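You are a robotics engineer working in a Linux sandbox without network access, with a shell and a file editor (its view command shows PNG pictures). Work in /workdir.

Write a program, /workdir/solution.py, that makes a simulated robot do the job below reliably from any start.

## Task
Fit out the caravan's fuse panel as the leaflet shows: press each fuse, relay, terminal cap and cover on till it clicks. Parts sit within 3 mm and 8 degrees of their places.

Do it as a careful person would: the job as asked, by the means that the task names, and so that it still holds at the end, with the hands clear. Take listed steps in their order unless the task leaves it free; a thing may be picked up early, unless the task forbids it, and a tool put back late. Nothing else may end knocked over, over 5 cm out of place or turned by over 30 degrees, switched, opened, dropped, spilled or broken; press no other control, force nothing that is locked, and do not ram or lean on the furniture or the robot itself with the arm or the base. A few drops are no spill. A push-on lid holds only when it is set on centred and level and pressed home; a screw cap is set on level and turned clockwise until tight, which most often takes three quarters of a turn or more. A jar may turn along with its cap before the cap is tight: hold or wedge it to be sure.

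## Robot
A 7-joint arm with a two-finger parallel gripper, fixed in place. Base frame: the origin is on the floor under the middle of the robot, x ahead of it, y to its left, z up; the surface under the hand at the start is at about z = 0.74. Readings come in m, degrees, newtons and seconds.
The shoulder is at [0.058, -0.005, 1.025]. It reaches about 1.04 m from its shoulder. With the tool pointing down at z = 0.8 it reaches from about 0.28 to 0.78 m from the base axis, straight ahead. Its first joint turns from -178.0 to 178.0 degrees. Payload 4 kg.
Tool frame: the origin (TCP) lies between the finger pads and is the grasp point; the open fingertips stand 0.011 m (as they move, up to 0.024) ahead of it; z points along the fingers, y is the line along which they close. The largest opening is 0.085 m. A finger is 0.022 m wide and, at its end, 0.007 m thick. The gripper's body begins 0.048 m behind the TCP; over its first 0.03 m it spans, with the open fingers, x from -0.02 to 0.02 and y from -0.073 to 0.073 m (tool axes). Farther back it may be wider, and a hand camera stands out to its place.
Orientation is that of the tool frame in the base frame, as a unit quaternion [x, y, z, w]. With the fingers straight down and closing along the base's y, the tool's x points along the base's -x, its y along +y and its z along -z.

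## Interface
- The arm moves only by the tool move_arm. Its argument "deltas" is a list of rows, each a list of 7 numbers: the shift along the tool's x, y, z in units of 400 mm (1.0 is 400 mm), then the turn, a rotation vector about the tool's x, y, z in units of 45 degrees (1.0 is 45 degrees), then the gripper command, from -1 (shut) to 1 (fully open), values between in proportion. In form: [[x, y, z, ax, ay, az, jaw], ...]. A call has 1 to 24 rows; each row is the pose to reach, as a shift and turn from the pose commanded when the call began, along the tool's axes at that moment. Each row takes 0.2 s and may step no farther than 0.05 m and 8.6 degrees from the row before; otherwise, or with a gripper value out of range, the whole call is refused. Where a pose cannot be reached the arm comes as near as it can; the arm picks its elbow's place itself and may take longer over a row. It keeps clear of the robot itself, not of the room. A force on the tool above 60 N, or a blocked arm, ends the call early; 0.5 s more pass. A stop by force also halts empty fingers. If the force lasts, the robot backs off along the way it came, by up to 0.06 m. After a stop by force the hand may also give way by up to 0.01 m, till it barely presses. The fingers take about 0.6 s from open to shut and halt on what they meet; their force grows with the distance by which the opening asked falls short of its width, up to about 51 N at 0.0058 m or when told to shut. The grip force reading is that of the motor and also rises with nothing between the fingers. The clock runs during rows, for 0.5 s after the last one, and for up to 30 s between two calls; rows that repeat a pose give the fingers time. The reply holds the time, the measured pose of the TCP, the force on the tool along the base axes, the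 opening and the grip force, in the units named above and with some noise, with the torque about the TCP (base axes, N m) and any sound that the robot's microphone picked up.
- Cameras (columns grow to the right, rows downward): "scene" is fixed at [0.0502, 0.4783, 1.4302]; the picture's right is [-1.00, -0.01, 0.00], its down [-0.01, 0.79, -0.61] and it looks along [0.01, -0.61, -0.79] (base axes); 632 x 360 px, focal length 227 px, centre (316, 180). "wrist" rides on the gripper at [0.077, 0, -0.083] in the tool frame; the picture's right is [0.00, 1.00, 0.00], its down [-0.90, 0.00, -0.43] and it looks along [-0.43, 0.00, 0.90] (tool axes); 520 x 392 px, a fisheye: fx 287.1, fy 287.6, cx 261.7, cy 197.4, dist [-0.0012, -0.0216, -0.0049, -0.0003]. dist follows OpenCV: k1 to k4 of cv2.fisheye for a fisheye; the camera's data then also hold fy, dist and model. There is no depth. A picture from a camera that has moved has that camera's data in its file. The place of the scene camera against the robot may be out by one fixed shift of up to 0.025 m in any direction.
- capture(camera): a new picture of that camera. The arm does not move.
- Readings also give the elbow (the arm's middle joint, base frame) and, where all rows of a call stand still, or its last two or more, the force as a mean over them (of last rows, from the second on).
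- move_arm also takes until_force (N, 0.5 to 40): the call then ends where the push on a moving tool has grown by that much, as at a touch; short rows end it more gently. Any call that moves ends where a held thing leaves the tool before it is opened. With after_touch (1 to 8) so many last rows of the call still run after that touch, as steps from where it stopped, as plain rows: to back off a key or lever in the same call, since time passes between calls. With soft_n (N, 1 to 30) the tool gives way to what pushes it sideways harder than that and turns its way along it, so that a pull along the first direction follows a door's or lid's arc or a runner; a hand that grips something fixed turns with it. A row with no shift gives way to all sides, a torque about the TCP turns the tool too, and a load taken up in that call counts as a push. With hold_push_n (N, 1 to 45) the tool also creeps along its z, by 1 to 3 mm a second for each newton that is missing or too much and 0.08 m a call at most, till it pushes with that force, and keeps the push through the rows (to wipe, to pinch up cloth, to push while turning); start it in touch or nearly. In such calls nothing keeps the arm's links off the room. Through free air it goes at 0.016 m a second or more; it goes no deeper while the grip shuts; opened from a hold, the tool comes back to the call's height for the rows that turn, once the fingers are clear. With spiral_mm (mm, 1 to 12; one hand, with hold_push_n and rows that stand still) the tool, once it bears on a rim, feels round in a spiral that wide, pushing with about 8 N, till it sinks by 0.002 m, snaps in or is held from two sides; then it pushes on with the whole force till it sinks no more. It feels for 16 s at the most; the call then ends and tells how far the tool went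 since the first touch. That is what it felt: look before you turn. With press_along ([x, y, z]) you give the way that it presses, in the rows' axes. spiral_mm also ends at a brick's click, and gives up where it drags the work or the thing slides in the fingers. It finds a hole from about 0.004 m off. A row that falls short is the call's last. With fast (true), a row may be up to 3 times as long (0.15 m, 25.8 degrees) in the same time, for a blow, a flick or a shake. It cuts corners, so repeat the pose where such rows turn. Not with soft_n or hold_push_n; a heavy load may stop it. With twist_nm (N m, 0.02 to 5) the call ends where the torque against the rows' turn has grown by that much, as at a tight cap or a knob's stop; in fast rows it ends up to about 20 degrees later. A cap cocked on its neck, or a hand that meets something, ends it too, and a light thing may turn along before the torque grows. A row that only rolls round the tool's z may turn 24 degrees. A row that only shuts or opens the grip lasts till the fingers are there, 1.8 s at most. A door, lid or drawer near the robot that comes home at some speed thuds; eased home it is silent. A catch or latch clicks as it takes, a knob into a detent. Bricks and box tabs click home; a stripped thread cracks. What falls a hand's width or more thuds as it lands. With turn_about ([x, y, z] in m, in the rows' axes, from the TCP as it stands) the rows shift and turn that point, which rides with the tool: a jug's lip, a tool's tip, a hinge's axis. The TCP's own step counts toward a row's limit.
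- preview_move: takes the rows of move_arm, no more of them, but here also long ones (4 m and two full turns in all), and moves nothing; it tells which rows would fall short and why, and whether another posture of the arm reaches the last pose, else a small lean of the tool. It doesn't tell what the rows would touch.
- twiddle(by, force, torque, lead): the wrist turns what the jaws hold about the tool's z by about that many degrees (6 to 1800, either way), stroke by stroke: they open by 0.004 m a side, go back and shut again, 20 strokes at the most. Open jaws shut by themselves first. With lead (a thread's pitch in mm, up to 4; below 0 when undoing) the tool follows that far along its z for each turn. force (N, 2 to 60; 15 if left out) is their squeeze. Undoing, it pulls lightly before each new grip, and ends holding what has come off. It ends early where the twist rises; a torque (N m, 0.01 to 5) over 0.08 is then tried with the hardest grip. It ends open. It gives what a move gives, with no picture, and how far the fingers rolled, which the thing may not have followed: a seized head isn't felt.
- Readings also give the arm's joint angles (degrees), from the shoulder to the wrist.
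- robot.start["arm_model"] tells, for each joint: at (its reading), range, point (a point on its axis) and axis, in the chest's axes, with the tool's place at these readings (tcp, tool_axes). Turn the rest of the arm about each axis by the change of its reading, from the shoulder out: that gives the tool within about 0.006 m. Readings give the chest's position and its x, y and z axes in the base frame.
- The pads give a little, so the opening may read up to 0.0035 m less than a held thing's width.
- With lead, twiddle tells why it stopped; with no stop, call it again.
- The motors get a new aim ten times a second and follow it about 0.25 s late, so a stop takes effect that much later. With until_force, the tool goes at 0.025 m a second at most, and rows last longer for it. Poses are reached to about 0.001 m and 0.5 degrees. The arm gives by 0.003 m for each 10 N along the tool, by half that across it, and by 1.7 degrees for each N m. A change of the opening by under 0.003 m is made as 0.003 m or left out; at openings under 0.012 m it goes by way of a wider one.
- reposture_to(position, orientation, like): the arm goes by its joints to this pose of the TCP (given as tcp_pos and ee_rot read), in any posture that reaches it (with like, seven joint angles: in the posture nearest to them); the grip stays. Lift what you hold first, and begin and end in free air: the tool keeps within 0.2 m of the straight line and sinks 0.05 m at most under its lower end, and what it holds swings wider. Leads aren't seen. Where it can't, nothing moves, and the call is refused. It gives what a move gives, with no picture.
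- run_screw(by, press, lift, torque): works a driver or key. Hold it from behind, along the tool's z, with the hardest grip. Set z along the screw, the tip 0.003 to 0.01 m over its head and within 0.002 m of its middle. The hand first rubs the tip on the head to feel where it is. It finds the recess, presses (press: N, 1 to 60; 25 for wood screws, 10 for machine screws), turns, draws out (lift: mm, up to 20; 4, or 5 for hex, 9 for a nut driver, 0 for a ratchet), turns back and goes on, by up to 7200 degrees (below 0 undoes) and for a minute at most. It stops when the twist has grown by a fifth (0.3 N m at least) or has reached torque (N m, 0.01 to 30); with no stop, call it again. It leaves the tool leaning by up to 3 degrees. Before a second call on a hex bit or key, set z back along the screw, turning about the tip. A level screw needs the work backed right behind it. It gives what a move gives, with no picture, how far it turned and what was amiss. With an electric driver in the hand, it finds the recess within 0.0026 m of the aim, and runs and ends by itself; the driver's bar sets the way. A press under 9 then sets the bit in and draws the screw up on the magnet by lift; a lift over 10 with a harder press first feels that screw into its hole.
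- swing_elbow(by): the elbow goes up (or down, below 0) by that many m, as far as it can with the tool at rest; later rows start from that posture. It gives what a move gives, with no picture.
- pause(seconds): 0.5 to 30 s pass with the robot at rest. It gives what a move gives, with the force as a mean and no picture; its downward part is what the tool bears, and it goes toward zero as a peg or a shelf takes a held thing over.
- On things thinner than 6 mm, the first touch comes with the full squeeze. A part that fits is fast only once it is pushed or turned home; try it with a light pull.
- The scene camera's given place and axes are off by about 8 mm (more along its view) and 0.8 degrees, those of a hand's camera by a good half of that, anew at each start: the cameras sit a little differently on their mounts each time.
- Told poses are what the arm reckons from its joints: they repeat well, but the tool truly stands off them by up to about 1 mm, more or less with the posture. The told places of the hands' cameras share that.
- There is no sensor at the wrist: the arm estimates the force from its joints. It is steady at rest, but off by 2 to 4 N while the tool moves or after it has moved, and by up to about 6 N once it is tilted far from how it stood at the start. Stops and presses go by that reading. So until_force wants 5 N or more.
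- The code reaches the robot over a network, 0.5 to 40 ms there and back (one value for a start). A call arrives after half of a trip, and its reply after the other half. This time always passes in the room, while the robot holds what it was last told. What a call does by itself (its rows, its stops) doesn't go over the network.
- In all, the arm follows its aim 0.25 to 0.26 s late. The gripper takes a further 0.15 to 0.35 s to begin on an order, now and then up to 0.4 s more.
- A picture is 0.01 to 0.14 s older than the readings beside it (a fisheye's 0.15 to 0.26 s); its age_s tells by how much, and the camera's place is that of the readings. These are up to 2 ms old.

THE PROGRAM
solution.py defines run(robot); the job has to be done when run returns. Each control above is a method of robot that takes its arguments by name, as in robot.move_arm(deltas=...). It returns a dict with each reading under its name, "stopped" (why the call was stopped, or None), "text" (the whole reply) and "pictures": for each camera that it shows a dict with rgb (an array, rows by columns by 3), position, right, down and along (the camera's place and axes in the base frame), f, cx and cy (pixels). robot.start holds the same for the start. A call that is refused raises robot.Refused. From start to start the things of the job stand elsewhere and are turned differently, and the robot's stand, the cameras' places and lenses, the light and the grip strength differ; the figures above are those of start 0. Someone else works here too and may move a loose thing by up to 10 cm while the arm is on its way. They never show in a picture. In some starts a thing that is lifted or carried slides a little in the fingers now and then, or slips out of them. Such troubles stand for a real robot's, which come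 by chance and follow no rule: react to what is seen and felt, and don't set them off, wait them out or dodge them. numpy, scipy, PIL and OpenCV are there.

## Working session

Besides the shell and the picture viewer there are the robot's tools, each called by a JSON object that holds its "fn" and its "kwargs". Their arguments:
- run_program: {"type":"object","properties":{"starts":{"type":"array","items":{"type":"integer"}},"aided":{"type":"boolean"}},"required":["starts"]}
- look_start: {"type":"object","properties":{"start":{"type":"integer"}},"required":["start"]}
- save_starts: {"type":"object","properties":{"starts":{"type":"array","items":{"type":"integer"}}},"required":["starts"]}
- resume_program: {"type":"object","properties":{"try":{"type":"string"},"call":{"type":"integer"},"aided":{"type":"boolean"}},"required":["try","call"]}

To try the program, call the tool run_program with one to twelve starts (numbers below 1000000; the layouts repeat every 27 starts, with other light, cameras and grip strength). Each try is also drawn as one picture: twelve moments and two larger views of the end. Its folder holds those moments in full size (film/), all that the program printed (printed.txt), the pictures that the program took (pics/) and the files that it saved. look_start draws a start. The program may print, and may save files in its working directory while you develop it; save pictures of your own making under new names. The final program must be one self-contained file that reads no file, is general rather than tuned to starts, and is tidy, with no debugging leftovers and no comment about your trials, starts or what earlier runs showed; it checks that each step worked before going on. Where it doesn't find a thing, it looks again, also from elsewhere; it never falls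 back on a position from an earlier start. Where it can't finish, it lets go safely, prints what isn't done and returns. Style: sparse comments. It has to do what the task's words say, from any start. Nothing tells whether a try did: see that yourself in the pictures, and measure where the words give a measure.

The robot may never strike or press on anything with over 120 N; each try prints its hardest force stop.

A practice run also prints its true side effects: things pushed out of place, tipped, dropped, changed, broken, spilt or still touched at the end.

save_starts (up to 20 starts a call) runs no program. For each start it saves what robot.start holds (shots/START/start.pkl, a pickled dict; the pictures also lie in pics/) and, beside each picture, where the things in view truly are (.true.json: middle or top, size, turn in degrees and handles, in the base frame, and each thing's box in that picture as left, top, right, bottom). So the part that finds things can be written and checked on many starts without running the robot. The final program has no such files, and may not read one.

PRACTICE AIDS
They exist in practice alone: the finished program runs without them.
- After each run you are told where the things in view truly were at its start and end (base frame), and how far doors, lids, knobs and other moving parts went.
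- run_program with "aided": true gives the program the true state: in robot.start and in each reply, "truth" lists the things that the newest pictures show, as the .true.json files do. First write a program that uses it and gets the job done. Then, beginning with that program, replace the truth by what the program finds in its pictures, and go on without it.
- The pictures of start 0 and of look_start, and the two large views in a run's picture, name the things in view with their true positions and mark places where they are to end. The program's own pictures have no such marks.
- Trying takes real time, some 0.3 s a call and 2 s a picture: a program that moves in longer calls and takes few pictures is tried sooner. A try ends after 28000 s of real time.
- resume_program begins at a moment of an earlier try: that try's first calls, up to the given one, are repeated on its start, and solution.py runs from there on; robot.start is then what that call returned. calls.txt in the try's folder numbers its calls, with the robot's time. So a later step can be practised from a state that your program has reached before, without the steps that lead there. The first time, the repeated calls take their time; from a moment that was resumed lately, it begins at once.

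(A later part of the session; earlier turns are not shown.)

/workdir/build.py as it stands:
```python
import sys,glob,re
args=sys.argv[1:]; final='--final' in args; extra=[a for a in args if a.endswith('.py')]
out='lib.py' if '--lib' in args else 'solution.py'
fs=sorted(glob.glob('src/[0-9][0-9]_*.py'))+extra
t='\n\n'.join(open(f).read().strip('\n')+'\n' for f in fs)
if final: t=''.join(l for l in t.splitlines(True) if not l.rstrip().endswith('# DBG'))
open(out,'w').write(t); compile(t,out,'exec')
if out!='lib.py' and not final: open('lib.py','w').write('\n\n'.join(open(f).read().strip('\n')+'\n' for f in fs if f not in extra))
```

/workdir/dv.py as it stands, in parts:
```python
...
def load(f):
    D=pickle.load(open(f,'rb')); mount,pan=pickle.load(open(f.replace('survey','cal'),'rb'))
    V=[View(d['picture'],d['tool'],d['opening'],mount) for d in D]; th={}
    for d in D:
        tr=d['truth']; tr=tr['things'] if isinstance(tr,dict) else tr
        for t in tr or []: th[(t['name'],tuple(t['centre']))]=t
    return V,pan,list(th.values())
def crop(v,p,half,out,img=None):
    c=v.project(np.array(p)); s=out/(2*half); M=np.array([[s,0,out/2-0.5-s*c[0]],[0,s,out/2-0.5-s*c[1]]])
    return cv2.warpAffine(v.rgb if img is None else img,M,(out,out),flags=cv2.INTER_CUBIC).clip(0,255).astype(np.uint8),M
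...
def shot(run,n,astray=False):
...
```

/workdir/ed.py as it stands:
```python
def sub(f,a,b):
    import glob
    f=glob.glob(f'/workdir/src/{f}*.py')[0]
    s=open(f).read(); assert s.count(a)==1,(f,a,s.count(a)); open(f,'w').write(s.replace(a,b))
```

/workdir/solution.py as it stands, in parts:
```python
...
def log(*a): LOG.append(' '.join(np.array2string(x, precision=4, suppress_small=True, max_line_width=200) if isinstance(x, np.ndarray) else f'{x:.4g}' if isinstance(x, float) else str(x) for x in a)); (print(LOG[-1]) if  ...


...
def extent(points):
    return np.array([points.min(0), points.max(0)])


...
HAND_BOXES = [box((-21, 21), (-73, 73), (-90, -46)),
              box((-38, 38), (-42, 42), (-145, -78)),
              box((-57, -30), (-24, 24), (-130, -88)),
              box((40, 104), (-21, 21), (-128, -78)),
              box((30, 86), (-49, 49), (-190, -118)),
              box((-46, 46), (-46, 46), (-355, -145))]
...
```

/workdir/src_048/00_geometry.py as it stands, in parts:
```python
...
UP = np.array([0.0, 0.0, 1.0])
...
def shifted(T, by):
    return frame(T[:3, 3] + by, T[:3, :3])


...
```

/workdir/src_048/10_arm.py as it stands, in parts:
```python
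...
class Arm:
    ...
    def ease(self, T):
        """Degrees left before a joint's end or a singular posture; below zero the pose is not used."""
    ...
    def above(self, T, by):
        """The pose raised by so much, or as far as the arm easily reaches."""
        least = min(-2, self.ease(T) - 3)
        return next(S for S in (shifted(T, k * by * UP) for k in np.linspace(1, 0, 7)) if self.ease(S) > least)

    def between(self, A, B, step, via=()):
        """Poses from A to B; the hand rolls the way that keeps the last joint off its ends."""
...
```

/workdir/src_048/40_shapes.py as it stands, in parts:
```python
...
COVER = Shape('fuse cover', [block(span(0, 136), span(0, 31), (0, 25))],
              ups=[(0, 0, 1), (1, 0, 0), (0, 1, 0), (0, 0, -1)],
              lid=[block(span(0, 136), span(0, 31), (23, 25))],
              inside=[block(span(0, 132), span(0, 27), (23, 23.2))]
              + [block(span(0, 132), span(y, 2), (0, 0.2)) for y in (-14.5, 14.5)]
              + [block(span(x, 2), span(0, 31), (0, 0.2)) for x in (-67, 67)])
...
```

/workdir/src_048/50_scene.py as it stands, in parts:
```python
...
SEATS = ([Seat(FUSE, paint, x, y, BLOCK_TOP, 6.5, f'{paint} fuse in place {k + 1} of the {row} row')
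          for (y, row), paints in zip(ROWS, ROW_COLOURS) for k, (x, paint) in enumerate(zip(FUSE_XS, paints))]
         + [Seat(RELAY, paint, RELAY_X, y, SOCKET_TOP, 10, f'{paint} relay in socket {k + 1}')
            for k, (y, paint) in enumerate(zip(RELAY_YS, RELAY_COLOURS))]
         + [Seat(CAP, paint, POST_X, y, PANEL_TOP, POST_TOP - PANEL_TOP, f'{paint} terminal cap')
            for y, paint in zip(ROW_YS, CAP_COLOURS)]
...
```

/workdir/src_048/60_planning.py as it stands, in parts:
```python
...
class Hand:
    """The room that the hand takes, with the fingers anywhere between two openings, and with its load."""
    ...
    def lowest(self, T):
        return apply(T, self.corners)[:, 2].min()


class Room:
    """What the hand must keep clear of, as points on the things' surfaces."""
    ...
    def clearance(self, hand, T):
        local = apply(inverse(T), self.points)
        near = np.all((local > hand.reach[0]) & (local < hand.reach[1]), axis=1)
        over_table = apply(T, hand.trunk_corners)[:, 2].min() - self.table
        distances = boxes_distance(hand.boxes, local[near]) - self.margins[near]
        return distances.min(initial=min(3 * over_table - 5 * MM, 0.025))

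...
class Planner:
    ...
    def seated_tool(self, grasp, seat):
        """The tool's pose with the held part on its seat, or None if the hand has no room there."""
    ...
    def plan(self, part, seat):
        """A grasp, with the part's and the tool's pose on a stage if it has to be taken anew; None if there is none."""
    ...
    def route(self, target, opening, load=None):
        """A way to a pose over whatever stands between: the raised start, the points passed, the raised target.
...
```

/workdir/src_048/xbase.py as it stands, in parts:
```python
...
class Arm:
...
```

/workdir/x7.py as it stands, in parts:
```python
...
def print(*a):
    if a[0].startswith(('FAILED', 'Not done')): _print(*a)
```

```bash
cd /workdir && n=$(grep -n "no free way" runs/048_start163/log.txt | head -1 | cut -d: -f1); sed -n "$((n-10)),$((n+26))p" runs/048_start163/log.txt | cut -c1-150; sed -n 1,30p dv.py
```

```text
    t882.0 [0.7511, -0.2277, 0.8106] F[-0.4, -1.9, -0.5] w0.0853 g0.1 q[-17, 56, 3, 64, -2, 40, -2]  
    t885.5 [0.7447, -0.3086, 0.8263] F[0.1, -0.1, -0.8] w0.0413 g0.1 q[-34, 75, 8, 21, -36, 82, -92]  
   picture 96
   refit clear fuse cover at [ 0.7744 -0.2759  0.7525] yaw 48.1 up [0. 0. 1.] q 0.95 n 6855 moved [-0.7987 -0.705   0.    ]
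  grasp fuse cover direct cost 4.4 axis 1 lean 28 roll -109 [ 0.7592 -0.2931  0.775 ] 0.041 False
    t887.0 [0.7594, -0.2947, 0.7991] F[0.0, -0.5, 0.5] w0.0413 g0.1 q[-33, 78, 8, 18, -36, 81, -93]  
    t887.7 [0.7589, -0.2934, 0.7972] F[-0.4, -1.4, 0.0] w0.0413 g0.1 q[-33, 78, 8, 18, -36, 81, -93]  
    t889.4 [0.7595, -0.2928, 0.7754] F[-0.4, -0.3, -0.1] w0.0413 g0.0 q[-33, 80, 8, 19, -36, 79, -92]  
   height at grasp 0.4118
    t890.5 [0.7596, -0.2926, 0.7755] F[-0.4, -0.3, -0.2] w0.0307 g26.8 q[-33, 80, 8, 19, -36, 79, -92]  
  TROUBLE cover of the front row there is no free way
    t892.2 [0.7595, -0.2929, 0.8007] F[-0.1, -0.6, -0.6] w0.0307 g27.2 q[-33, 78, 8, 18, -36, 82, -93]  
    t893.7 [0.7593, -0.2935, 0.8383] F[-1.0, -0.7, -0.5] w0.0307 g27.4 q[-33, 77, 8, 14, -35, 86, -96]  
    t897.6 [0.3864, -0.2878, 0.8757] F[0.3, -0.2, 0.3] w0.0307 g27.7 q[-55, 35, 7, 99, -34, 62, -46]  
    t898.8 [0.3874, -0.2876, 0.8072] F[-1.2, -0.4, -0.1] w0.0307 g26.9 q[-56, 42, 5, 102, -37, 54, -40]  
    t901.3 [0.3874, -0.2875, 0.7757] F[-1.1, 0.3, 0.7] w0.0307 g27.3 q[-57, 46, 4, 102, -39, 50, -38]  stopped in row 10: the force on the tool change
    ended early: ] joints allow a turn about the tool's z of: [160.0, -300.0] 
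   set down at height 0.3002
    t902.2 [0.3874, -0.2875, 0.7757] F[-1.1, 0.5, 0.5] w0.0408 g0.0 q[-57, 46, 4, 102, -39, 50, -38]  
    t903.5 [0.3871, -0.2874, 0.806] F[0.1, -0.3, -1.0] w0.0413 g0.0 q[-56, 42, 6, 102, -38, 54, -40]  
    t906.8 [0.3428, -0.2669, 0.8046] F[0.5, -2.9, -1.6] w0.0853 g0.1 q[-44, 29, 0, 126, -5, 15, 11]  
   picture 97
    t908.4 [0.3868, -0.2116, 0.8042] F[-0.9, -1.9, 0.0] w0.0853 g0.0 q[-28, 29, 6, 126, -6, 15, 0]  
   picture 98
   seen clear fuse cover at [ 0.4016 -0.2686  0.7525] yaw 51.9 up [0. 0. 1.] q 0.98 n 31001
    t913.1 [0.4016, -0.2692, 0.8295] F[-1.4, -1.5, -0.4] w0.0405 g0.0 q[-15, 36, 34, 107, -27, 45, -65]  
   picture 99
   refit clear fuse cover at [ 0.4023 -0.2674  0.7525] yaw 52.2 up [0. 0. 1.] q 0.98 n 10187 moved [0.7049 1.1631 0.    ]
  grasp fuse cover direct cost 0.3 axis 1 lean 0 roll -90 [ 0.4016 -0.2686  0.7726] 0.041 False
    t914.3 [0.4018, -0.2684, 0.794] F[0.2, -2.2, -0.4] w0.0408 g0.1 q[-17, 40, 31, 109, -31, 40, -62]  
    t916.2 [0.4015, -0.2681, 0.7722] F[-0.8, -2.0, -0.6] w0.0405 g0.0 q[-19, 42, 29, 109, -32, 37, -60]  
   height at grasp -0.3846
    t917.3 [0.4015, -0.2681, 0.7722] F[-0.8, -2.0, -0.6] w0.0307 g27.6 q[-19, 42, 29, 109, -32, 37, -60]  
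    t918.5 [0.401, -0.2683, 0.8345] F[-1.3, -1.2, -1.4] w0.0307 g26.9 q[-15, 36, 34, 107, -27, 46, -64]  
    t919.9 [0.4775, -0.3283, 0.8346] F[-0.8, -1.6, -1.2] w0.0307 g27.1 q[-18, 46, 35, 86, -29, 58, -74]  
    t920.6 [0.4763, -0.3275, 0.8192] F[0.1, -1.7, -0.6] w0.0307 g27.2 q[-18, 47, 35, 87, -30, 56, -73]  
   picture 100
from lib import *
import glob,sys
SETS=sorted(glob.glob('runs/01[56]_*/survey.pkl'))
def load(f):
    D=pickle.load(open(f,'rb')); mount,pan=pickle.load(open(f.replace('survey','cal'),'rb'))
    V=[View(d['picture'],d['tool'],d['opening'],mount) for d in D]; th={}
    for d in D:
        tr=d['truth']; tr=tr['things'] if isinstance(tr,dict) else tr
        for t in tr or []: th[(t['name'],tuple(t['centre']))]=t
    return V,pan,list(th.values())
def crop(v,p,half,out,img=None):
    c=v.project(np.array(p)); s=out/(2*half); M=np.array([[s,0,out/2-0.5-s*c[0]],[0,s,out/2-0.5-s*c[1]]])
    return cv2.warpAffine(v.rgb if img is None else img,M,(out,out),flags=cv2.INTER_CUBIC).clip(0,255).astype(np.uint8),M
def tile(ims,n,f='v/a.png'):
    ims=list(ims)
    while len(ims)%n: ims.append(ims[0]*0)
    cv2.imwrite(f,np.vstack([np.hstack(ims[r:r+n]) for r in range(0,len(ims),n)])[...,::-1])
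def best_views(V,p):
    p=np.array(p); return sorted([v for v in V if v.shows(p+np.array([[0,0,0],[.012,0,0],[-.012,0,0],[0,.012,0],[0,-.012,0]])).all()],key=lambda v:np.linalg.norm(v.eye-p)**3/(v.eye[2]-0.74))
SH={s.name:s for s in (FUSE,RELAY,CAP,COVER,FUSE_HOLDER,RELAY_HOLDER,LEAFLET)}
def shot(run,n,astray=False):
    pic,tool,op,mount,sc=pickle.load(open(f'runs/{run}/p{n:03d}.pkl','rb'))
    v=View(pic,tool,op,mount); S=None
    if sc:
        S=Scene.__new__(Scene); S.panel,S.gains,S.edge,th=sc; S.table=S.panel[2,3]; S.things=[]; S.hunches=[]; S.cover_astray=astray; S.misjudged=None
        for name,paint,pose,fitted in th:
            if name in SH: t=Thing(SH[name],paint,pose); t.fitted=fitted; S.things.append(t)
        S.white=white(run,S); S.paint(v)
    return v,S
def draw(im,v,t,M=np.eye(2,3),col=(0,255,0)):
```

```bash
cd /workdir && cat src/xbase.py | head -34; cat > e52.py <<'EOF'
from dv import *
import pickle
v,S=shot('048_start163',96)
start=pickle.load(open(sorted(glob.glob('shots/*/start.pkl'))[0],'rb'))
class R: pass
R.start=start
arm=Arm(R); P=Planner(arm,S); seat=SEATS[-1]
part=[t for t in S.things if t.shape is COVER and not t.fitted][0]
arm.pose=arm.aim=pickle.load(open('runs/048_start163/p096.pkl','rb'))[1]
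g=P.plan(part,seat)[0]; S.things.remove(part)
arm.pose=arm.aim=g.tool; arm.opening=g.width
home=P.seated_tool(g,seat); target=shifted(home,(seat.mouth+0.012)*UP)
print(g.tool[:3,3],target[:3,3],arm.ease(g.tool),arm.ease(target))
room,hand=Room(S),Hand(g.width,arm.opening,g.load)
for lift in (0.03,0.045,0.062,0.08,0.11,0.16):
    rises=[max(S.table+lift-hand.lowest(T),0) for T in (g.tool,target)]
    A,B=arm.above(g.tool,rises[0]),arm.above(target,rises[1])
    path=[A]+arm.between(A,B,0.02)
    print(lift,np.round(rises,3),'A z %.3f B z %.3f'%(A[2,3],B[2,3]),'ease',round(min(arm.ease(T) for T in path),1),'clear',[round(room.clearance(hand,T)*1e3) for T in path])
try: print(P.route(target,g.width,g.load))
except Trouble as t: print(t)
EOF
python3 e52.py
```

```text
import numpy as np, cv2, pickle, time
from scipy.spatial.transform import Rotation as Rot

def Rz(a): return Rot.from_euler('z',a,degrees=True).as_matrix()
def Ry(a): return Rot.from_euler('y',a,degrees=True).as_matrix()
def Rx(a): return Rot.from_euler('x',a,degrees=True).as_matrix()
DOWN=np.diag([-1.,1,-1])
class Arm:
    def __init__(s,robot):
        s.r=robot; s.take(robot.start); s.jaw=1.0; s.n=0
        s.cp=s.p.copy(); s.cR=s.R.copy()
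    def take(s,d):
        s.d=d; s.p=np.array(d['tcp_pos']); s.R=Rot.from_quat(d['ee_rot']).as_matrix()
    def go(s,p=None,R=None,jaw=None,step=0.045,turn=8,hold=0,say=True,**kw):
        p=s.cp if p is None else np.array(p,float); R=s.cR if R is None else R
        if jaw is not None: s.jaw=jaw
        while True:
            dp=s.cR.T@(p-s.cp); rv=Rot.from_matrix(s.cR.T@R).as_rotvec(degrees=True)
            n=int(max(1,np.ceil(np.linalg.norm(dp)/step),np.ceil(np.linalg.norm(rv)/turn)))
            m=min(n,24-hold)
            rows=[[*(dp*i/n/0.4),*(rv*i/n/45),s.jaw] for i in range(1,m+1)]
            rows+=[rows[-1]]*hold
            t=time.time()
            d=s.r.move_arm(deltas=[[float(x) for x in r] for r in rows],**kw); s.take(d)
            s.cp=s.cp+s.cR@dp*m/n; s.cR=s.cR@Rot.from_rotvec(rv*m/n,degrees=True).as_matrix()
            if say: print('go',np.round(s.cp,4),'err mm',np.round((s.p-s.cp)*1e3,1),np.round(Rot.from_matrix(s.cR.T@s.R).as_rotvec(degrees=True),2),'F',d['wrist_force'],'w',d['grip_width'],d['grip_force'],'t',d['time_s'],d['stopped'],list(d['pictures']),round(time.time()-t,2),d['joint angles'],[k for k in d if 'sound' in k])
            if d['stopped']:
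                s.cp=s.p.copy(); s.cR=s.R.copy(); return d
            if m==n: return d
    def snap(s,name,cam='wrist'):
        d=s.r.capture(camera=cam)
        pickle.dump(d,open(name+'.pkl','wb'))
        return d
    t0.0 [0.5409, 0.0541, 0.9962] F[0.0, 0.0, 0.0] w0.0851 g0.1 q[-24, 36, -54, 81, 29, 78, 150]  
[ 0.76120843 -0.29090104  0.77498817] [ 0.46177201 -0.3426898   0.82248817] 3.4536959960372684 46.78595372546661
0.03 [0.086 0.039] A z 0.833 B z 0.861 ease -0.9 clear [25, 25, 25, 25, 25, 25, 25, 14, -2, -14, -14, -15, -15, -4, -6, -9, -11]
0.045 [0.101 0.054] A z 0.826 B z 0.876 ease -0.1 clear [25, 25, 25, 25, 25, 25, 25, 15, 0, -12, -14, -14, -15, -4, -3, -2, 2]
0.062 [0.118 0.071] A z 0.834 B z 0.893 ease -1.2 clear [25, 25, 25, 25, 25, 25, 25, 20, 6, -6, -10, -7, -4, -1, 7, 11, 17]
0.08 [0.136 0.089] A z 0.820 B z 0.911 ease 0.5 clear [25, 25, 25, 25, 25, 25, 25, 20, 7, -4, -4, -1, 4, 10, 17, 25, 25]
0.11 [0.166 0.119] A z 0.830 B z 0.941 ease -0.7 clear [25, 25, 25, 25, 25, 25, 25, 25, 21, 11, 11, 18, 24, 25, 25, 25, 25, 25]
0.16 [0.216 0.169] A z 0.811 B z 0.991 ease 1.4 clear [25, 25, 25, 25, 25, 25, 25, 25, 25, 24, 25, 25, 25, 25, 25, 25, 25, 25, 25]
there is no free way
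```

```bash
cd /workdir && python3 - <<'EOF'
from ed import sub
sub('60','''        self.boxes = np.array(fingers + HAND_BOXES + ([] if load is None else [extent(load)]))
''','''        self.boxes = np.array(fingers + HAND_BOXES)
''')
sub('60','''                                            for some in (self.boxes, self.trunk))
''','''                                            for some in (self.boxes, self.trunk))
        if load is not None:
            self.boxes, self.corners = np.r_[self.boxes, [extent(load)]], np.r_[self.corners, load]
''')
EOF
python3 build.py && python3 e52.py | tail -12 | cut -c1-160; python3 build.py --final && cp solution.py final_049.py && cp -r src src_049 && md5sum solution.py && awk 'length>120' solution.py | wc -l && grep -c "DBG\|pickle\|log(" solution.py; python3 -m pyflakes solution.py 2>&1 | head; diff final_043.py solution.py
```

```text
0.16 [0.16  0.113] A z 0.828 B z 0.935 ease -0.4 clear [25, 25, 25, 25, 25, 25, 25, 25, 19, 9, 6, 13, 19, 25, 25, 25, 25, 25]
(array([[-0.58821437, -0.7457785 ,  0.31275913,  0.76120843],
       [-0.65848333,  0.66619398,  0.3501218 , -0.29090104],
       [-0.46947156,  0.        , -0.88294759,  0.8283215 ],
       [ 0.        ,  0.        ,  0.        ,  1.        ]]), [[np.float64(0.6873148785668133), np.float64(-0.26024580135616865), np.float64(0.9349881665729947
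         4.61772013e-01],
       [-6.23668092e-01,  7.07864946e-01,  3.31610207e-01,
        -3.42689801e-01],
       [-4.69471563e-01,  2.92838429e-17, -8.82947593e-01,
         9.34988167e-01],
       [ 0.00000000e+00,  0.00000000e+00,  0.00000000e+00,
         1.00000000e+00]]))
57520e080e5f30460ce3acdfce09be78  solution.py
0
0
python3.13: No module named pyflakes
307,308c307,309
<     def wrist_flipped(self):
<         return self.joints[5] < 0 and abs(self.joints[4]) > 100
---
>     def flipped(self):
>         """Whether the shoulder or the wrist has swung over to its far side."""
>         return any(self.joints[bend] < 0 and abs(self.joints[roll]) > 100 for bend, roll in ((1, 2), (5, 4)))
799c800,802
<         return min(cv2.minAreaRect((apply(self.pose, self.shape.points)[:, :2] / MM).astype(np.float32))[1]) * MM
---
>         """The body's least width as seen from above; blades may pass under a finger."""
>         footprint = apply(self.pose, self.shape.body.points)[:, :2] / MM
>         return min(cv2.minAreaRect(footprint.astype(np.float32))[1]) * MM
1115,1116c1118,1119
< # How far above a part's origin the fingers stay as it goes in. A fuse is too low to be seated in the grip.
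< FINGER_ROOM = {FUSE: -2.2 * MM, RELAY: 2.5 * MM, CAP: 7 * MM, COVER: 9 * MM}
---
> # How far above a part's origin the fingers stay as it goes in. They may meet the socket before a fuse has clicked.
> FINGER_ROOM = {FUSE: -0.2 * MM, RELAY: 2.5 * MM, CAP: 7 * MM, COVER: 9 * MM}
1131c1134
<         self.boxes = np.array(fingers + HAND_BOXES + ([] if load is None else [extent(load)]))
---
>         self.boxes = np.array(fingers + HAND_BOXES)
1134a1138,1139
>         if load is not None:
>             self.boxes, self.corners = np.r_[self.boxes, [extent(load)]], np.r_[self.corners, load]
1539c1544
<         if self.arm.wrist_flipped():
---
>         if self.arm.flipped():
1678c1683,1687
<         width = self.arm.grip(0 if grasp.shape.blades and grasp.axis < 2 else max(narrowest - 4.5 * MM, 0))
---
>         squeeze = 0 if grasp.shape.blades and grasp.axis < 2 else max(narrowest - 4.5 * MM, 0)
>         width = self.arm.grip(squeeze)
>         if height < -2.5 * MM and width > grasp.width + 2.5 * MM:  # the fingers straddle what the part lies on
>             self.let_go(grasp.opening, 4.5 * MM)
>             width = self.arm.grip(squeeze)
1756c1765
<         height = self.press(self.feel_for_socket(seat, home), 3 * MM if seat.shape is FUSE else -2 * MM)
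---
>         height = self.press(self.feel_for_socket(seat, home), 1.3 * MM if seat.shape is FUSE else -2 * MM)
1775c1784
<         for _ in range(22):
---
>         for _ in range(30):
```

{"fn": "run_program", "kwargs": {"starts": [186,187,188,189,190,191,192,193,194,195,196,197]}}

```text
start 186: the program ran to its end; ended at 988 s after 734 calls; force stops 0; side effects: none; picture: runs/049_start186/film.png
truly, at the start (base frame, m): red fuse middle [0.77, -0.201, 0.743], turned 159.0 degrees; orange fuse middle [0.71, 0.26, 0.743], turned -154.0 degrees; blue fuse middle [0.69, 0.315, 0.743], turned 151.0 degrees; red fuse middle [0.692, 0.433, 0.743], turned 127.0 degrees; yellow fuse middle [0.408, 0.049, 0.743], turned -160.0 degrees; blue fuse middle [0.558, -0.094, 0.743], turned -157.0 degrees; green fuse middle [0.473, 0.483, 0.743], turned 24.0 degrees; orange fuse middle [0.407, -0.003, 0.743], turned 40.0 degrees; yellow fuse middle [0.463, 0.169, 0.743], turned -13.0 degrees; red fuse middle [0.692, 0.145, 0.743], turned -52.0 degrees; black relay middle [0.452, -0.053, 0.748], turned -85.0 degrees; purple relay middle [0.579, -0.018, 0.748], turned -87.0 degrees; black relay middle [0.686, -0.051, 0.748], turned 35.0 degrees; red terminal cap middle [0.672, -0.246, 0.751], turned -38.0 degrees; black terminal cap middle [0.342, -0.147, 0.751], turned -153.0 degrees; fuse cover middle [0.395, 0.293, 0.752], turned 103.0 degrees
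truly, at the end (base frame, m): red fuse middle [0.52, 0.154, 0.779], turned -90.0 degrees; orange fuse middle [0.58, 0.232, 0.779], turned -90.0 degrees; blue fuse middle [0.58, 0.206, 0.779], turned -90.0 degrees; red fuse middle [0.58, 0.18, 0.779], turned -90.0 degrees; yellow fuse middle [0.52, 0.18, 0.779], turned -90.0 degrees; blue fuse middle [0.52, 0.258, 0.779], turned -90.0 degrees; green fuse middle [0.52, 0.232, 0.779], turned -90.0 degrees; orange fuse middle [0.52, 0.206, 0.779], turned -90.0 degrees; yellow fuse middle [0.58, 0.154, 0.779], turned -90.0 degrees; red fuse middle [0.58, 0.258, 0.779], turned -90.0 degrees; black relay middle [0.506, 0.098, 0.787], turned -90.0 degrees; purple relay middle [0.549, 0.098, 0.787], turned -90.0 degrees; black relay middle [0.593, 0.098, 0.787], turned -90.0 degrees; red terminal cap middle [0.58, 0.042, 0.779], turned -46.0 degrees; black terminal cap middle [0.52, 0.042, 0.779], turned -147.0 degrees; fuse cover middle [0.58, 0.206, 0.781], turned 90.0 degrees
red fuse in place 5 of the front row: the part slipped out of the fingers
red fuse in place 5 of the front row: the fingers did not close on it squarely
Every part has clicked home.

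start 187: the program ran to its end; ended at 963 s after 682 calls; force stops 0; side effects: none; picture: runs/049_start187/film.png
truly, at the start (base frame, m): red fuse middle [0.651, -0.013, 0.743], turned 56.0 degrees; orange fuse middle [0.464, 0.249, 0.743], turned 69.0 degrees; red fuse middle [0.651, 0.165, 0.743], turned 132.0 degrees; yellow fuse middle [0.676, -0.078, 0.743], turned -29.0 degrees; green fuse middle [0.538, 0.459, 0.743], turned -69.0 degrees; orange fuse middle [0.649, -0.131, 0.743], turned -12.0 degrees; yellow fuse middle [0.404, 0.117, 0.743], turned 109.0 degrees; black relay middle [0.376, -0.15, 0.748], turned -168.0 degrees; purple relay middle [0.668, -0.364, 0.748], turned -18.0 degrees; black relay middle [0.736, -0.291, 0.748], turned -43.0 degrees; red terminal cap middle [0.472, -0.326, 0.751], turned 149.0 degrees; black terminal cap middle [0.711, -0.414, 0.751], turned -150.0 degrees; fuse cover middle [0.594, 0.336, 0.752], turned -74.0 degrees; fuse cover middle [0.701, 0.339, 0.752], turned -90.0 degrees; fuse holder middle [0.525, 0.335, 0.746], turned -90.0 degrees
truly, at the end (base frame, m): red fuse middle [0.519, 0.054, 0.779], turned -90.0 degrees; orange fuse middle [0.579, 0.132, 0.779], turned -90.0 degrees; blue fuse middle [0.58, 0.106, 0.78], turned -90.0 degrees; red fuse middle [0.579, 0.158, 0.779], turned -90.0 degrees; yellow fuse middle [0.58, 0.054, 0.778], turned -90.0 degrees; blue fuse middle [0.52, 0.158, 0.779], turned -90.0 degrees; green fuse middle [0.52, 0.132, 0.779], turned -90.0 degrees; orange fuse middle [0.52, 0.106, 0.779], turned -90.0 degrees; yellow fuse middle [0.52, 0.08, 0.78], turned -90.0 degrees; red fuse middle [0.58, 0.08, 0.779], turned -90.0 degrees; black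 relay middle [0.594, -0.002, 0.787], turned -90.0 degrees; purple relay middle [0.55, -0.002, 0.787], turned -90.0 degrees; black relay middle [0.506, -0.002, 0.787], turned -90.0 degrees; red terminal cap middle [0.58, -0.058, 0.779], turned 155.0 degrees; black terminal cap middle [0.52, -0.058, 0.779], turned 165.0 degrees; fuse cover middle [0.58, 0.106, 0.781], turned -90.0 degrees
Every part has clicked home.

start 188: the program ran to its end; ended at 951 s after 698 calls; force stops 0; side effects: none; picture: runs/049_start188/film.png
truly, at the start (base frame, m): red fuse middle [0.201, -0.528, 0.743], turned 67.0 degrees; orange fuse middle [0.564, -0.482, 0.743], turned -58.0 degrees; red fuse middle [0.595, -0.293, 0.743], turned 6.0 degrees; yellow fuse middle [0.358, -0.662, 0.743], turned -66.0 degrees; blue fuse middle [0.297, -0.729, 0.743], turned -130.0 degrees; green fuse middle [0.304, -0.33, 0.743], turned 129.0 degrees; orange fuse middle [0.246, -0.358, 0.743], turned 62.0 degrees; yellow fuse middle [0.809, -0.234, 0.743], turned 6.0 degrees; red fuse middle [0.125, -0.455, 0.743], turned -35.0 degrees; black relay middle [0.103, -0.748, 0.748], turned -3.0 degrees; purple relay middle [0.257, -0.503, 0.748], turned 151.0 degrees; black relay middle [0.476, -0.585, 0.748], turned -141.0 degrees; red terminal cap middle [-0.004, -0.717, 0.751], turned 150.0 degrees; black terminal cap middle [0.405, -0.742, 0.751], turned 73.0 degrees; fuse cover middle [0.55, -0.117, 0.752], turned -166.0 degrees; fuse cover middle [0.739, -0.277, 0.752], turned 112.0 degrees
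truly, at the end (base frame, m): red fuse middle [0.466, -0.424, 0.778], turned -135.0 degrees; orange fuse middle [0.504, -0.388, 0.778], turned -135.0 degrees; blue fuse middle [0.485, -0.406, 0.778], turned -135.0 degrees; red fuse middle [0.522, -0.369, 0.78], turned -135.0 degrees; yellow fuse middle [0.448, -0.442, 0.779], turned -135.0 degrees; blue fuse middle [0.479, -0.326, 0.779], turned -135.0 degrees; green fuse middle [0.461, -0.345, 0.779], turned -135.0 degrees; orange fuse middle [0.442, -0.363, 0.779], turned -135.0 degrees; yellow fuse middle [0.424, -0.382, 0.779], turned -135.0 degrees; red fuse middle [0.406, -0.4, 0.778], turned -135.0 degrees; black relay middle [0.356, -0.43, 0.787], turned -135.0 degrees; purple relay middle [0.387, -0.461, 0.787], turned -135.0 degrees; black relay middle [0.418, -0.492, 0.787], turned -135.0 degrees; red terminal cap middle [0.369, -0.522, 0.779], turned 161.0 degrees; black terminal cap middle [0.327, -0.479, 0.779], turned -22.0 degrees; fuse cover middle [0.443, -0.363, 0.781], turned 45.0 degrees
Every part has clicked home.

start 189: the program ran to its end; ended at 881 s after 675 calls; force stops 0; side effects: none; picture: runs/049_start189/film.png
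truly, at the start (base frame, m): red fuse middle [0.688, -0.188, 0.743], turned -164.0 degrees; orange fuse middle [0.693, 0.157, 0.743], turned -31.0 degrees; blue fuse middle [0.599, 0.294, 0.743], turned -170.0 degrees; red fuse middle [0.653, 0.106, 0.743], turned -177.0 degrees; yellow fuse middle [0.745, -0.314, 0.743], turned -52.0 degrees; blue fuse middle [0.557, -0.43, 0.743], turned 55.0 degrees; green fuse middle [0.495, 0.427, 0.743], turned 151.0 degrees; orange fuse middle [0.661, -0.479, 0.743], turned -16.0 degrees; yellow fuse middle [0.427, 0.044, 0.743], turned -107.0 degrees; red fuse middle [0.466, -0.292, 0.743], turned 98.0 degrees; black relay middle [0.581, -0.173, 0.748], turned 75.0 degrees; purple relay middle [0.667, -0.235, 0.748], turned 174.0 degrees; black relay middle [0.632, -0.152, 0.748], turned -103.0 degrees; black terminal cap middle [0.718, -0.451, 0.751], turned 107.0 degrees; fuse cover middle [0.666, -0.016, 0.752], turned 78.0 degrees; fuse cover middle [0.7, 0.387, 0.752], turned 16.0 degrees
truly, at the end (base frame, m): red fuse middle [0.58, 0.03, 0.779], turned -90.0 degrees; orange fuse middle [0.58, 0.082, 0.779], turned -90.0 degrees; blue fuse middle [0.58, 0.056, 0.78], turned -90.0 degrees; yellow fuse middle [0.52, 0.03, 0.78], turned -90.0 degrees; blue fuse middle [0.52, 0.108, 0.779], turned -90.0 degrees; green fuse middle [0.52, 0.082, 0.778], turned -90.0 degrees; orange fuse middle [0.52, 0.056, 0.78], turned -90.0 degrees; yellow fuse middle [0.58, 0.004, 0.779], turned -90.0 degrees; red fuse middle [0.52, 0.004, 0.778], turned -90.0 degrees; black relay middle [0.506, -0.052, 0.787], turned -90.0 degrees; purple relay middle [0.55, -0.052, 0.787], turned -90.0 degrees; black relay middle [0.594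, -0.052, 0.787], turned -90.0 degrees; red terminal cap middle [0.58, -0.108, 0.779], turned 136.0 degrees; black terminal cap middle [0.52, -0.108, 0.779], turned 76.0 degrees; fuse cover middle [0.58, 0.056, 0.781], turned 90.0 degrees; fuse cover middle [0.52, 0.056, 0.781], turned -90.0 degrees
Every part has clicked home.

start 190: the program ran to its end; ended at 1123 s after 840 calls; force stops 0; side effects: none; picture: runs/049_start190/film.png
truly, at the start (base frame, m): red fuse middle [0.287, -0.338, 0.743], turned 101.0 degrees; orange fuse middle [0.622, -0.431, 0.743], turned -43.0 degrees; blue fuse middle [0.543, -0.466, 0.743], turned -52.0 degrees; red fuse middle [0.576, -0.148, 0.743], turned 77.0 degrees; yellow fuse middle [0.262, -0.866, 0.743], turned -122.0 degrees; blue fuse middle [0.22, -0.683, 0.743], turned 125.0 degrees; green fuse middle [0.475, -0.207, 0.743], turned -109.0 degrees; orange fuse middle [0.512, -0.54, 0.743], turned 64.0 degrees; red fuse middle [0.357, -0.552, 0.743], turned -128.0 degrees; black relay middle [0.366, -0.776, 0.748], turned 102.0 degrees; purple relay middle [0.252, -0.447, 0.748], turned 114.0 degrees; black relay middle [0.442, -0.572, 0.748], turned -2.0 degrees; red terminal cap middle [0.196, -0.722, 0.751], turned -65.0 degrees; black terminal cap middle [0.2, -0.389, 0.751], turned -44.0 degrees; fuse cover middle [0.776, -0.275, 0.752], turned 48.0 degrees; fuse cover middle [0.679, -0.277, 0.752], turned -136.0 degrees
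truly, at the end (base frame, m): red fuse middle [0.441, -0.365, 0.779], turned -135.0 degrees; orange fuse middle [0.538, -0.352, 0.779], turned -135.0 degrees; blue fuse middle [0.52, -0.37, 0.779], turned -135.0 degrees; red fuse middle [0.557, -0.334, 0.779], turned -135.0 degrees; yellow fuse middle [0.459, -0.346, 0.779], turned -135.0 degrees; blue fuse middle [0.515, -0.291, 0.779], turned -135.0 degrees; green fuse middle [0.496, -0.309, 0.779], turned 45.0 degrees; orange fuse middle [0.478, -0.328, 0.779], turned -135.0 degrees; yellow fuse middle [0.483, -0.407, 0.779], turned 45.0 degrees; red fuse middle [0.502, -0.389, 0.779], turned -135.0 degrees; black relay middle [0.391, -0.394, 0.787], turned -135.0 degrees; purple relay middle [0.423, -0.425, 0.787], turned -135.0 degrees; black relay middle [0.454, -0.456, 0.787], turned -135.0 degrees; red terminal cap middle [0.404, -0.487, 0.779], turned -67.0 degrees; black terminal cap middle [0.362, -0.444, 0.779], turned -34.0 degrees; fuse cover middle [0.478, -0.328, 0.781], turned 45.0 degrees
yellow fuse in place 5 of the back row: the part slipped out of the fingers
blue fuse in place 1 of the front row: the part slipped out of the fingers
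blue fuse in place 1 of the front row: a finger came down on something
blue fuse in place 1 of the front row: it did not click
green fuse in place 2 of the front row: the part slipped out of the fingers
cover of the front row: the part slipped out of the fingers
Every part has clicked home.

start 191: the program ran to its end; ended at 889 s after 673 calls; force stops 0; side effects: none; picture: runs/049_start191/film.png
truly, at the start (base frame, m): red fuse middle [0.282, -0.379, 0.743], turned 42.0 degrees; orange fuse middle [0.684, -0.294, 0.743], turned -6.0 degrees; blue fuse middle [0.642, -0.08, 0.743], turned 91.0 degrees; red fuse middle [0.58, -0.208, 0.743], turned -7.0 degrees; yellow fuse middle [0.375, -0.332, 0.743], turned 112.0 degrees; blue fuse middle [0.43, -0.528, 0.743], turned 140.0 degrees; green fuse middle [0.746, -0.037, 0.743], turned 101.0 degrees; orange fuse middle [0.317, -0.424, 0.743], turned 127.0 degrees; yellow fuse middle [0.601, -0.408, 0.743], turned -47.0 degrees; red fuse middle [0.403, -0.278, 0.743], turned -58.0 degrees; black relay middle [0.224, -0.441, 0.748], turned 12.0 degrees; purple relay middle [0.438, -0.677, 0.748], turned 91.0 degrees; black relay middle [0.345, -0.709, 0.748], turned 82.0 degrees; red terminal cap middle [0.259, -0.65, 0.751], turned -12.0 degrees; black terminal cap middle [0.117, -0.603, 0.751], turned 169.0 degrees; fuse cover middle [0.722, -0.193, 0.752], turned -152.0 degrees
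truly, at the end (base frame, m): red fuse middle [0.476, -0.329, 0.779], turned -135.0 degrees; orange fuse middle [0.574, -0.317, 0.779], turned -135.0 degrees; blue fuse middle [0.55, -0.256, 0.779], turned -135.0 degrees; red fuse middle [0.592, -0.298, 0.779], turned -135.0 degrees; yellow fuse middle [0.495, -0.311, 0.779], turned -135.0 degrees; blue fuse middle [0.555, -0.335, 0.779], turned -135.0 degrees; green fuse middle [0.531, -0.274, 0.779], turned -135.0 degrees; orange fuse middle [0.513, -0.293, 0.779], turned -135.0 degrees; yellow fuse middle [0.519, -0.372, 0.779], turned -135.0 degrees; red fuse middle [0.537, -0.353, 0.779], turned -135.0 degrees; black relay middle [0.489, -0.421, 0.787], turned -135.0 degrees; purple relay middle [0.458, -0.39, 0.787], turned -135.0 degrees; black relay middle [0.427, -0.359, 0.787], turned -135.0 degrees; red terminal cap middle [0.44, -0.451, 0.779], turned -1.0 degrees; black terminal cap middle [0.397, -0.409, 0.779], turned 173.0 degrees; fuse cover middle [0.556, -0.335, 0.781], turned -135.0 degrees
Every part has clicked home.

start 192: the program ran to its end; ended at 998 s after 736 calls; force stops 0; side effects: none; picture: runs/049_start192/film.png
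truly, at the start (base frame, m): red fuse middle [0.671, -0.18, 0.743], turned 101.0 degrees; orange fuse middle [0.542, 0.346, 0.743], turned -114.0 degrees; blue fuse middle [0.4, 0.313, 0.743], turned 71.0 degrees; red fuse middle [0.494, 0.431, 0.743], turned 27.0 degrees; yellow fuse middle [0.363, -0.236, 0.743], turned -139.0 degrees; blue fuse middle [0.591, -0.448, 0.743], turned -146.0 degrees; green fuse middle [0.71, 0.097, 0.743], turned 93.0 degrees; orange fuse middle [0.406, -0.035, 0.743], turned 104.0 degrees; yellow fuse middle [0.39, 0.058, 0.743], turned 40.0 degrees; red fuse middle [0.667, -0.458, 0.743], turned -137.0 degrees; black relay middle [0.668, -0.02, 0.748], turned 86.0 degrees; purple relay middle [0.744, -0.228, 0.748], turned 63.0 degrees; black relay middle [0.614, -0.379, 0.748], turned 27.0 degrees; red terminal cap middle [0.548, -0.401, 0.751], turned 33.0 degrees; black terminal cap middle [0.473, -0.153, 0.751], turned -97.0 degrees; fuse cover middle [0.607, 0.276, 0.752], turned -81.0 degrees
truly, at the end (base frame, m): red fuse middle [0.58, 0.08, 0.779], turned -90.0 degrees; blue fuse middle [0.58, 0.106, 0.779], turned -90.0 degrees; yellow fuse middle [0.52, 0.08, 0.779], turned -90.0 degrees; blue fuse middle [0.52, 0.158, 0.778], turned -90.0 degrees; green fuse middle [0.52, 0.132, 0.779], turned -90.0 degrees; orange fuse middle [0.52, 0.106, 0.779], turned -90.0 degrees; yellow fuse middle [0.58, 0.054, 0.779], turned -90.0 degrees; red fuse middle [0.52, 0.054, 0.779], turned -90.0 degrees; black relay middle [0.594, -0.002, 0.787], turned -90.0 degrees; purple relay middle [0.55, -0.002, 0.787], turned -90.0 degrees; black relay middle [0.506, -0.002, 0.787], turned -90.0 degrees; red terminal cap middle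 [0.58, -0.058, 0.779], turned 45.0 degrees; black terminal cap middle [0.52, -0.058, 0.779], turned -106.0 degrees; fuse cover middle [0.58, 0.106, 0.781], turned -90.0 degrees; fuse cover middle [0.52, 0.106, 0.781], turned -90.0 degrees; fuse holder middle [0.428, 0.337, 0.746], turned -85.0 degrees
green fuse in place 2 of the front row: the part slipped out of the fingers
green fuse in place 2 of the front row: the part slipped out of the fingers
black relay in socket 3: the part slipped out of the fingers
Every part has clicked home.

start 193: the program ran to its end; ended at 906 s after 689 calls; force stops 0; side effects: none; picture: runs/049_start193/film.png
truly, at the start (base frame, m): red fuse middle [0.438, -0.096, 0.743], turned -6.0 degrees; orange fuse middle [0.772, 0.167, 0.743], turned -93.0 degrees; blue fuse middle [0.407, 0.265, 0.743], turned -14.0 degrees; red fuse middle [0.437, 0.213, 0.743], turned -94.0 degrees; blue fuse middle [0.406, 0.024, 0.743], turned 162.0 degrees; green fuse middle [0.414, 0.081, 0.743], turned 26.0 degrees; orange fuse middle [0.356, -0.319, 0.743], turned -38.0 degrees; yellow fuse middle [0.752, 0.389, 0.743], turned 63.0 degrees; red fuse middle [0.67, -0.319, 0.743], turned 115.0 degrees; black relay middle [0.567, -0.444, 0.748], turned -103.0 degrees; purple relay middle [0.705, -0.155, 0.748], turned 8.0 degrees; black relay middle [0.435, -0.023, 0.748], turned -12.0 degrees; red terminal cap middle [0.655, -0.168, 0.751], turned -34.0 degrees; black terminal cap middle [0.464, -0.26, 0.751], turned 36.0 degrees; fuse cover middle [0.589, 0.446, 0.752], turned -146.0 degrees; fuse cover middle [0.639, 0.229, 0.752], turned -114.0 degrees
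truly, at the end (base frame, m): red fuse middle [0.58, 0.03, 0.779], turned -90.0 degrees; orange fuse middle [0.58, 0.082, 0.779], turned -90.0 degrees; blue fuse middle [0.52, 0.108, 0.779], turned -90.0 degrees; red fuse middle [0.58, 0.108, 0.779], turned -90.0 degrees; yellow fuse middle [0.58, 0.004, 0.779], turned -90.0 degrees; blue fuse middle [0.58, 0.056, 0.779], turned -90.0 degrees; green fuse middle [0.52, 0.082, 0.779], turned -90.0 degrees; orange fuse middle [0.52, 0.056, 0.779], turned -90.0 degrees; yellow fuse middle [0.52, 0.03, 0.779], turned -90.0 degrees; red fuse middle [0.52, 0.004, 0.779], turned -90.0 degrees; black relay middle [0.506, -0.052, 0.787], turned -90.0 degrees; purple relay middle [0.55, -0.052, 0.787], turned -90.0 degrees; black relay middle [0.594, -0.052, 0.787], turned -90.0 degrees; red terminal cap middle [0.58, -0.108, 0.779], turned -52.0 degrees; black terminal cap middle [0.52, -0.108, 0.779], turned 45.0 degrees; fuse cover middle [0.52, 0.056, 0.781], turned 90.0 degrees
Every part has clicked home.

start 194: the program ran to its end; ended at 881 s after 658 calls; force stops 0; side effects: none; picture: runs/049_start194/film.png
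truly, at the start (base frame, m): red fuse middle [0.035, -0.611, 0.743], turned -171.0 degrees; orange fuse middle [0.547, -0.19, 0.743], turned 138.0 degrees; blue fuse middle [0.385, -0.309, 0.743], turned 157.0 degrees; red fuse middle [0.461, -0.165, 0.743], turned 83.0 degrees; yellow fuse middle [0.347, -0.268, 0.743], turned -166.0 degrees; blue fuse middle [0.635, -0.398, 0.743], turned -28.0 degrees; green fuse middle [0.627, -0.029, 0.743], turned -44.0 degrees; orange fuse middle [0.278, -0.373, 0.743], turned 66.0 degrees; yellow fuse middle [0.438, -0.109, 0.743], turned -106.0 degrees; red fuse middle [0.151, -0.657, 0.743], turned 115.0 degrees; black relay middle [0.326, -0.326, 0.748], turned -166.0 degrees; purple relay middle [0.487, -0.547, 0.748], turned -61.0 degrees; black relay middle [0.546, -0.498, 0.748], turned -12.0 degrees; red terminal cap middle [0.236, -0.465, 0.751], turned -44.0 degrees; black terminal cap middle [0.254, -0.292, 0.751], turned 153.0 degrees; fuse cover middle [0.646, -0.286, 0.752], turned 28.0 degrees
truly, at the end (base frame, m): red fuse middle [0.441, -0.365, 0.779], turned -135.0 degrees; orange fuse middle [0.539, -0.352, 0.779], turned -135.0 degrees; blue fuse middle [0.515, -0.291, 0.778], turned -135.0 degrees; red fuse middle [0.557, -0.334, 0.779], turned -135.0 degrees; yellow fuse middle [0.483, -0.407, 0.779], turned -135.0 degrees; blue fuse middle [0.52, -0.37, 0.78], turned -135.0 degrees; green fuse middle [0.496, -0.31, 0.779], turned -135.0 degrees; orange fuse middle [0.478, -0.328, 0.78], turned -135.0 degrees; yellow fuse middle [0.459, -0.346, 0.78], turned -135.0 degrees; red fuse middle [0.502, -0.389, 0.78], turned -135.0 degrees; black relay middle [0.391, -0.395, 0.787], turned -135.0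 degrees; purple relay middle [0.423, -0.425, 0.787], turned -135.0 degrees; black relay middle [0.454, -0.457, 0.787], turned -135.0 degrees; red terminal cap middle [0.404, -0.487, 0.779], turned -51.0 degrees; black terminal cap middle [0.362, -0.444, 0.779], turned 149.0 degrees; fuse cover middle [0.52, -0.371, 0.781], turned 45.0 degrees
orange fuse in place 2 of the back row: the fingers did not close on it squarely
Every part has clicked home.

start 195: the program ran to its end; ended at 1150 s after 848 calls; force stops 0; side effects: none; picture: runs/049_start195/film.png
truly, at the start (base frame, m): red fuse middle [0.549, -0.427, 0.743], turned 178.0 degrees; orange fuse middle [0.672, 0.095, 0.743], turned -104.0 degrees; blue fuse middle [0.339, 0.321, 0.743], turned 12.0 degrees; red fuse middle [0.404, 0.1, 0.743], turned 8.0 degrees; yellow fuse middle [0.619, -0.369, 0.743], turned 105.0 degrees; blue fuse middle [0.428, -0.352, 0.743], turned -8.0 degrees; green fuse middle [0.554, 0.157, 0.744], turned 86.0 degrees; orange fuse middle [0.704, -0.166, 0.743], turned 72.0 degrees; yellow fuse middle [0.503, 0.251, 0.743], turned 84.0 degrees; red fuse middle [0.677, -0.208, 0.743], turned 109.0 degrees; black relay middle [0.417, -0.43, 0.748], turned -79.0 degrees; purple relay middle [0.653, 0.026, 0.748], turned 14.0 degrees; black relay middle [0.681, -0.09, 0.748], turned -65.0 degrees; red terminal cap middle [0.407, -0.076, 0.751], turned -157.0 degrees; black terminal cap middle [0.604, -0.181, 0.751], turned 47.0 degrees; fuse cover middle [0.619, 0.287, 0.752], turned -77.0 degrees
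truly, at the end (base frame, m): red fuse middle [0.52, 0.004, 0.779], turned -90.0 degrees; orange fuse middle [0.58, 0.082, 0.779], turned 90.0 degrees; blue fuse middle [0.58, 0.056, 0.78], turned -90.0 degrees; red fuse middle [0.58, 0.108, 0.779], turned -90.0 degrees; yellow fuse middle [0.519, 0.03, 0.779], turned -90.0 degrees; blue fuse middle [0.52, 0.108, 0.779], turned -90.0 degrees; green fuse middle [0.52, 0.082, 0.78], turned 90.0 degrees; orange fuse middle [0.519, 0.056, 0.779], turned -90.0 degrees; yellow fuse middle [0.58, 0.004, 0.779], turned -90.0 degrees; red fuse middle [0.58, 0.03, 0.779], turned -90.0 degrees; black relay middle [0.506, -0.052, 0.787], turned -90.0 degrees; purple relay middle [0.55, -0.052, 0.787], turned -90.0 degrees; black relay middle [0.594, -0.052, 0.787], turned -90.0 degrees; red terminal cap middle [0.58, -0.108, 0.779], turned -166.0 degrees; black terminal cap middle [0.52, -0.108, 0.779], turned 44.0 degrees; fuse cover middle [0.58, 0.056, 0.781], turned -90.0 degrees
orange fuse in place 2 of the back row: the part slipped out of the fingers
blue fuse in place 1 of the front row: the part slipped out of the fingers
green fuse in place 2 of the front row: the part slipped out of the fingers
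yellow fuse in place 4 of the front row: the part slipped out of the fingers
red fuse in place 5 of the front row: the fingers did not close on it squarely
red fuse in place 5 of the front row: the part slipped out of the fingers
red fuse in place 5 of the front row: the fingers did not close on it squarely
purple relay in socket 2: the part slipped out of the fingers
Every part has clicked home.

start 196: the program ran to its end; ended at 932 s after 696 calls; force stops 1, the hardest at 60 N; side effects: none; picture: runs/049_start196/film.png
truly, at the start (base frame, m): red fuse middle [0.44, -0.164, 0.743], turned 133.0 degrees; orange fuse middle [0.555, 0.137, 0.743], turned 95.0 degrees; red fuse middle [0.766, 0.227, 0.743], turned 86.0 degrees; yellow fuse middle [0.708, -0.184, 0.743], turned 108.0 degrees; blue fuse middle [0.489, -0.544, 0.743], turned 58.0 degrees; green fuse middle [0.649, 0.24, 0.743], turned 134.0 degrees; orange fuse middle [0.695, -0.505, 0.743], turned -157.0 degrees; yellow fuse middle [0.438, 0.059, 0.743], turned -163.0 degrees; red fuse middle [0.378, -0.121, 0.743], turned 91.0 degrees; black relay middle [0.566, -0.582, 0.748], turned -108.0 degrees; purple relay middle [0.635, -0.09, 0.748], turned 81.0 degrees; black relay middle [0.629, -0.212, 0.748], turned -88.0 degrees; red terminal cap middle [0.737, -0.353, 0.751], turned -132.0 degrees; black terminal cap middle [0.369, -0.507, 0.751], turned -21.0 degrees; fuse cover middle [0.648, 0.321, 0.752], turned -32.0 degrees; fuse cover middle [0.668, 0.086, 0.752], turned -96.0 degrees
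truly, at the end (base frame, m): red fuse middle [0.58, -0.02, 0.779], turned -90.0 degrees; orange fuse middle [0.58, 0.032, 0.779], turned -90.0 degrees; blue fuse middle [0.58, 0.006, 0.779], turned -90.0 degrees; red fuse middle [0.58, 0.058, 0.779], turned -90.0 degrees; yellow fuse middle [0.52, -0.02, 0.779], turned -90.0 degrees; blue fuse middle [0.52, 0.058, 0.78], turned -90.0 degrees; green fuse middle [0.52, 0.032, 0.779], turned -90.0 degrees; orange fuse middle [0.52, 0.006, 0.779], turned -90.0 degrees; yellow fuse middle [0.58, -0.046, 0.779], turned -90.0 degrees; red fuse middle [0.52, -0.046, 0.779], turned -90.0 degrees; black relay middle [0.506, -0.101, 0.787], turned -90.0 degrees; purple relay middle [0.55, -0.102, 0.787], turned -90.0 degrees; black relay middle [0.594, -0.102, 0.787], turned -90.0 degrees; red terminal cap middle [0.58, -0.158, 0.779], turned -167.0 degrees; black terminal cap middle [0.52, -0.158, 0.779], turned 15.0 degrees; fuse cover middle [0.52, 0.006, 0.781], turned -90.0 degrees
Every part has clicked home.

start 197: the program ran to its end; ended at 939 s after 718 calls; force stops 0; side effects: none; picture: runs/049_start197/film.png
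truly, at the start (base frame, m): red fuse middle [0.179, -0.512, 0.743], turned -24.0 degrees; orange fuse middle [0.637, -0.087, 0.743], turned -135.0 degrees; blue fuse middle [0.331, -0.365, 0.743], turned -103.0 degrees; red fuse middle [0.722, 0.019, 0.743], turned 156.0 degrees; yellow fuse middle [0.195, -0.69, 0.743], turned -130.0 degrees; blue fuse middle [0.359, -0.31, 0.743], turned -112.0 degrees; green fuse middle [0.679, -0.199, 0.743], turned 82.0 degrees; orange fuse middle [0.272, -0.585, 0.743], turned -176.0 degrees; yellow fuse middle [0.493, -0.2, 0.743], turned 125.0 degrees; red fuse middle [0.374, -0.674, 0.743], turned -91.0 degrees; black relay middle [0.579, -0.468, 0.748], turned -26.0 degrees; purple relay middle [0.359, -0.798, 0.748], turned 29.0 degrees; black relay middle [0.607, -0.419, 0.748], turned 8.0 degrees; red terminal cap middle [0.441, -0.547, 0.751], turned 171.0 degrees; black terminal cap middle [0.236, -0.76, 0.751], turned 149.0 degrees; fuse cover middle [0.567, -0.073, 0.752], turned 43.0 degrees
truly, at the end (base frame, m): red fuse middle [0.476, -0.329, 0.779], turned -135.0 degrees; blue fuse middle [0.55, -0.256, 0.778], turned -135.0 degrees; yellow fuse middle [0.495, -0.311, 0.78], turned -135.0 degrees; blue fuse middle [0.555, -0.335, 0.78], turned -135.0 degrees; green fuse middle [0.532, -0.274, 0.778], turned -135.0 degrees; orange fuse middle [0.513, -0.293, 0.779], turned -135.0 degrees; yellow fuse middle [0.519, -0.372, 0.779], turned -135.0 degrees; red fuse middle [0.537, -0.354, 0.779], turned -135.0 degrees; black relay middle [0.489, -0.421, 0.787], turned -135.0 degrees; purple relay middle [0.458, -0.39, 0.787], turned -135.0 degrees; black relay middle [0.427, -0.359, 0.787], turned -135.0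 degrees; red terminal cap middle [0.44, -0.451, 0.779], turned 152.0 degrees; black terminal cap middle [0.397, -0.409, 0.779], turned 88.0 degrees; fuse cover middle [0.556, -0.335, 0.781], turned 45.0 degrees; fuse cover middle [0.513, -0.293, 0.781], turned 45.0 degrees; fuse holder middle [0.679, -0.134, 0.746], turned -135.0 degrees
Every part has clicked home.
```

```bash
cd /workdir; python3 - <<'EOF'
from PIL import Image, ImageDraw
import glob
fs=sorted(glob.glob('runs/049_start*/film.png'))
W=Image.new('RGB',(4*480,3*400))
for i,f in enumerate(fs):
    im=Image.open(f).convert('RGB').crop((720,600,1200,1000))
    ImageDraw.Draw(im).text((5,388),f.split('/')[1],fill=(255,255,255))
    W.paste(im,((i%4)*480,(i//4)*400))
W.save('v/a.png')
EOF
cat runs/049_start*/printed.txt | grep -v "Every part" | sed 's/.*: //' | sort | uniq -c; ls runs/049_start196; grep -i -n "force\|stop" runs/049_start196/calls.txt | head
```

```text
      1 a finger came down on something
      1 it did not click
      4 the fingers did not close on it squarely
     14 the part slipped out of the fingers
calls.txt
film
film.png
pics
printed.txt
solution.py
```

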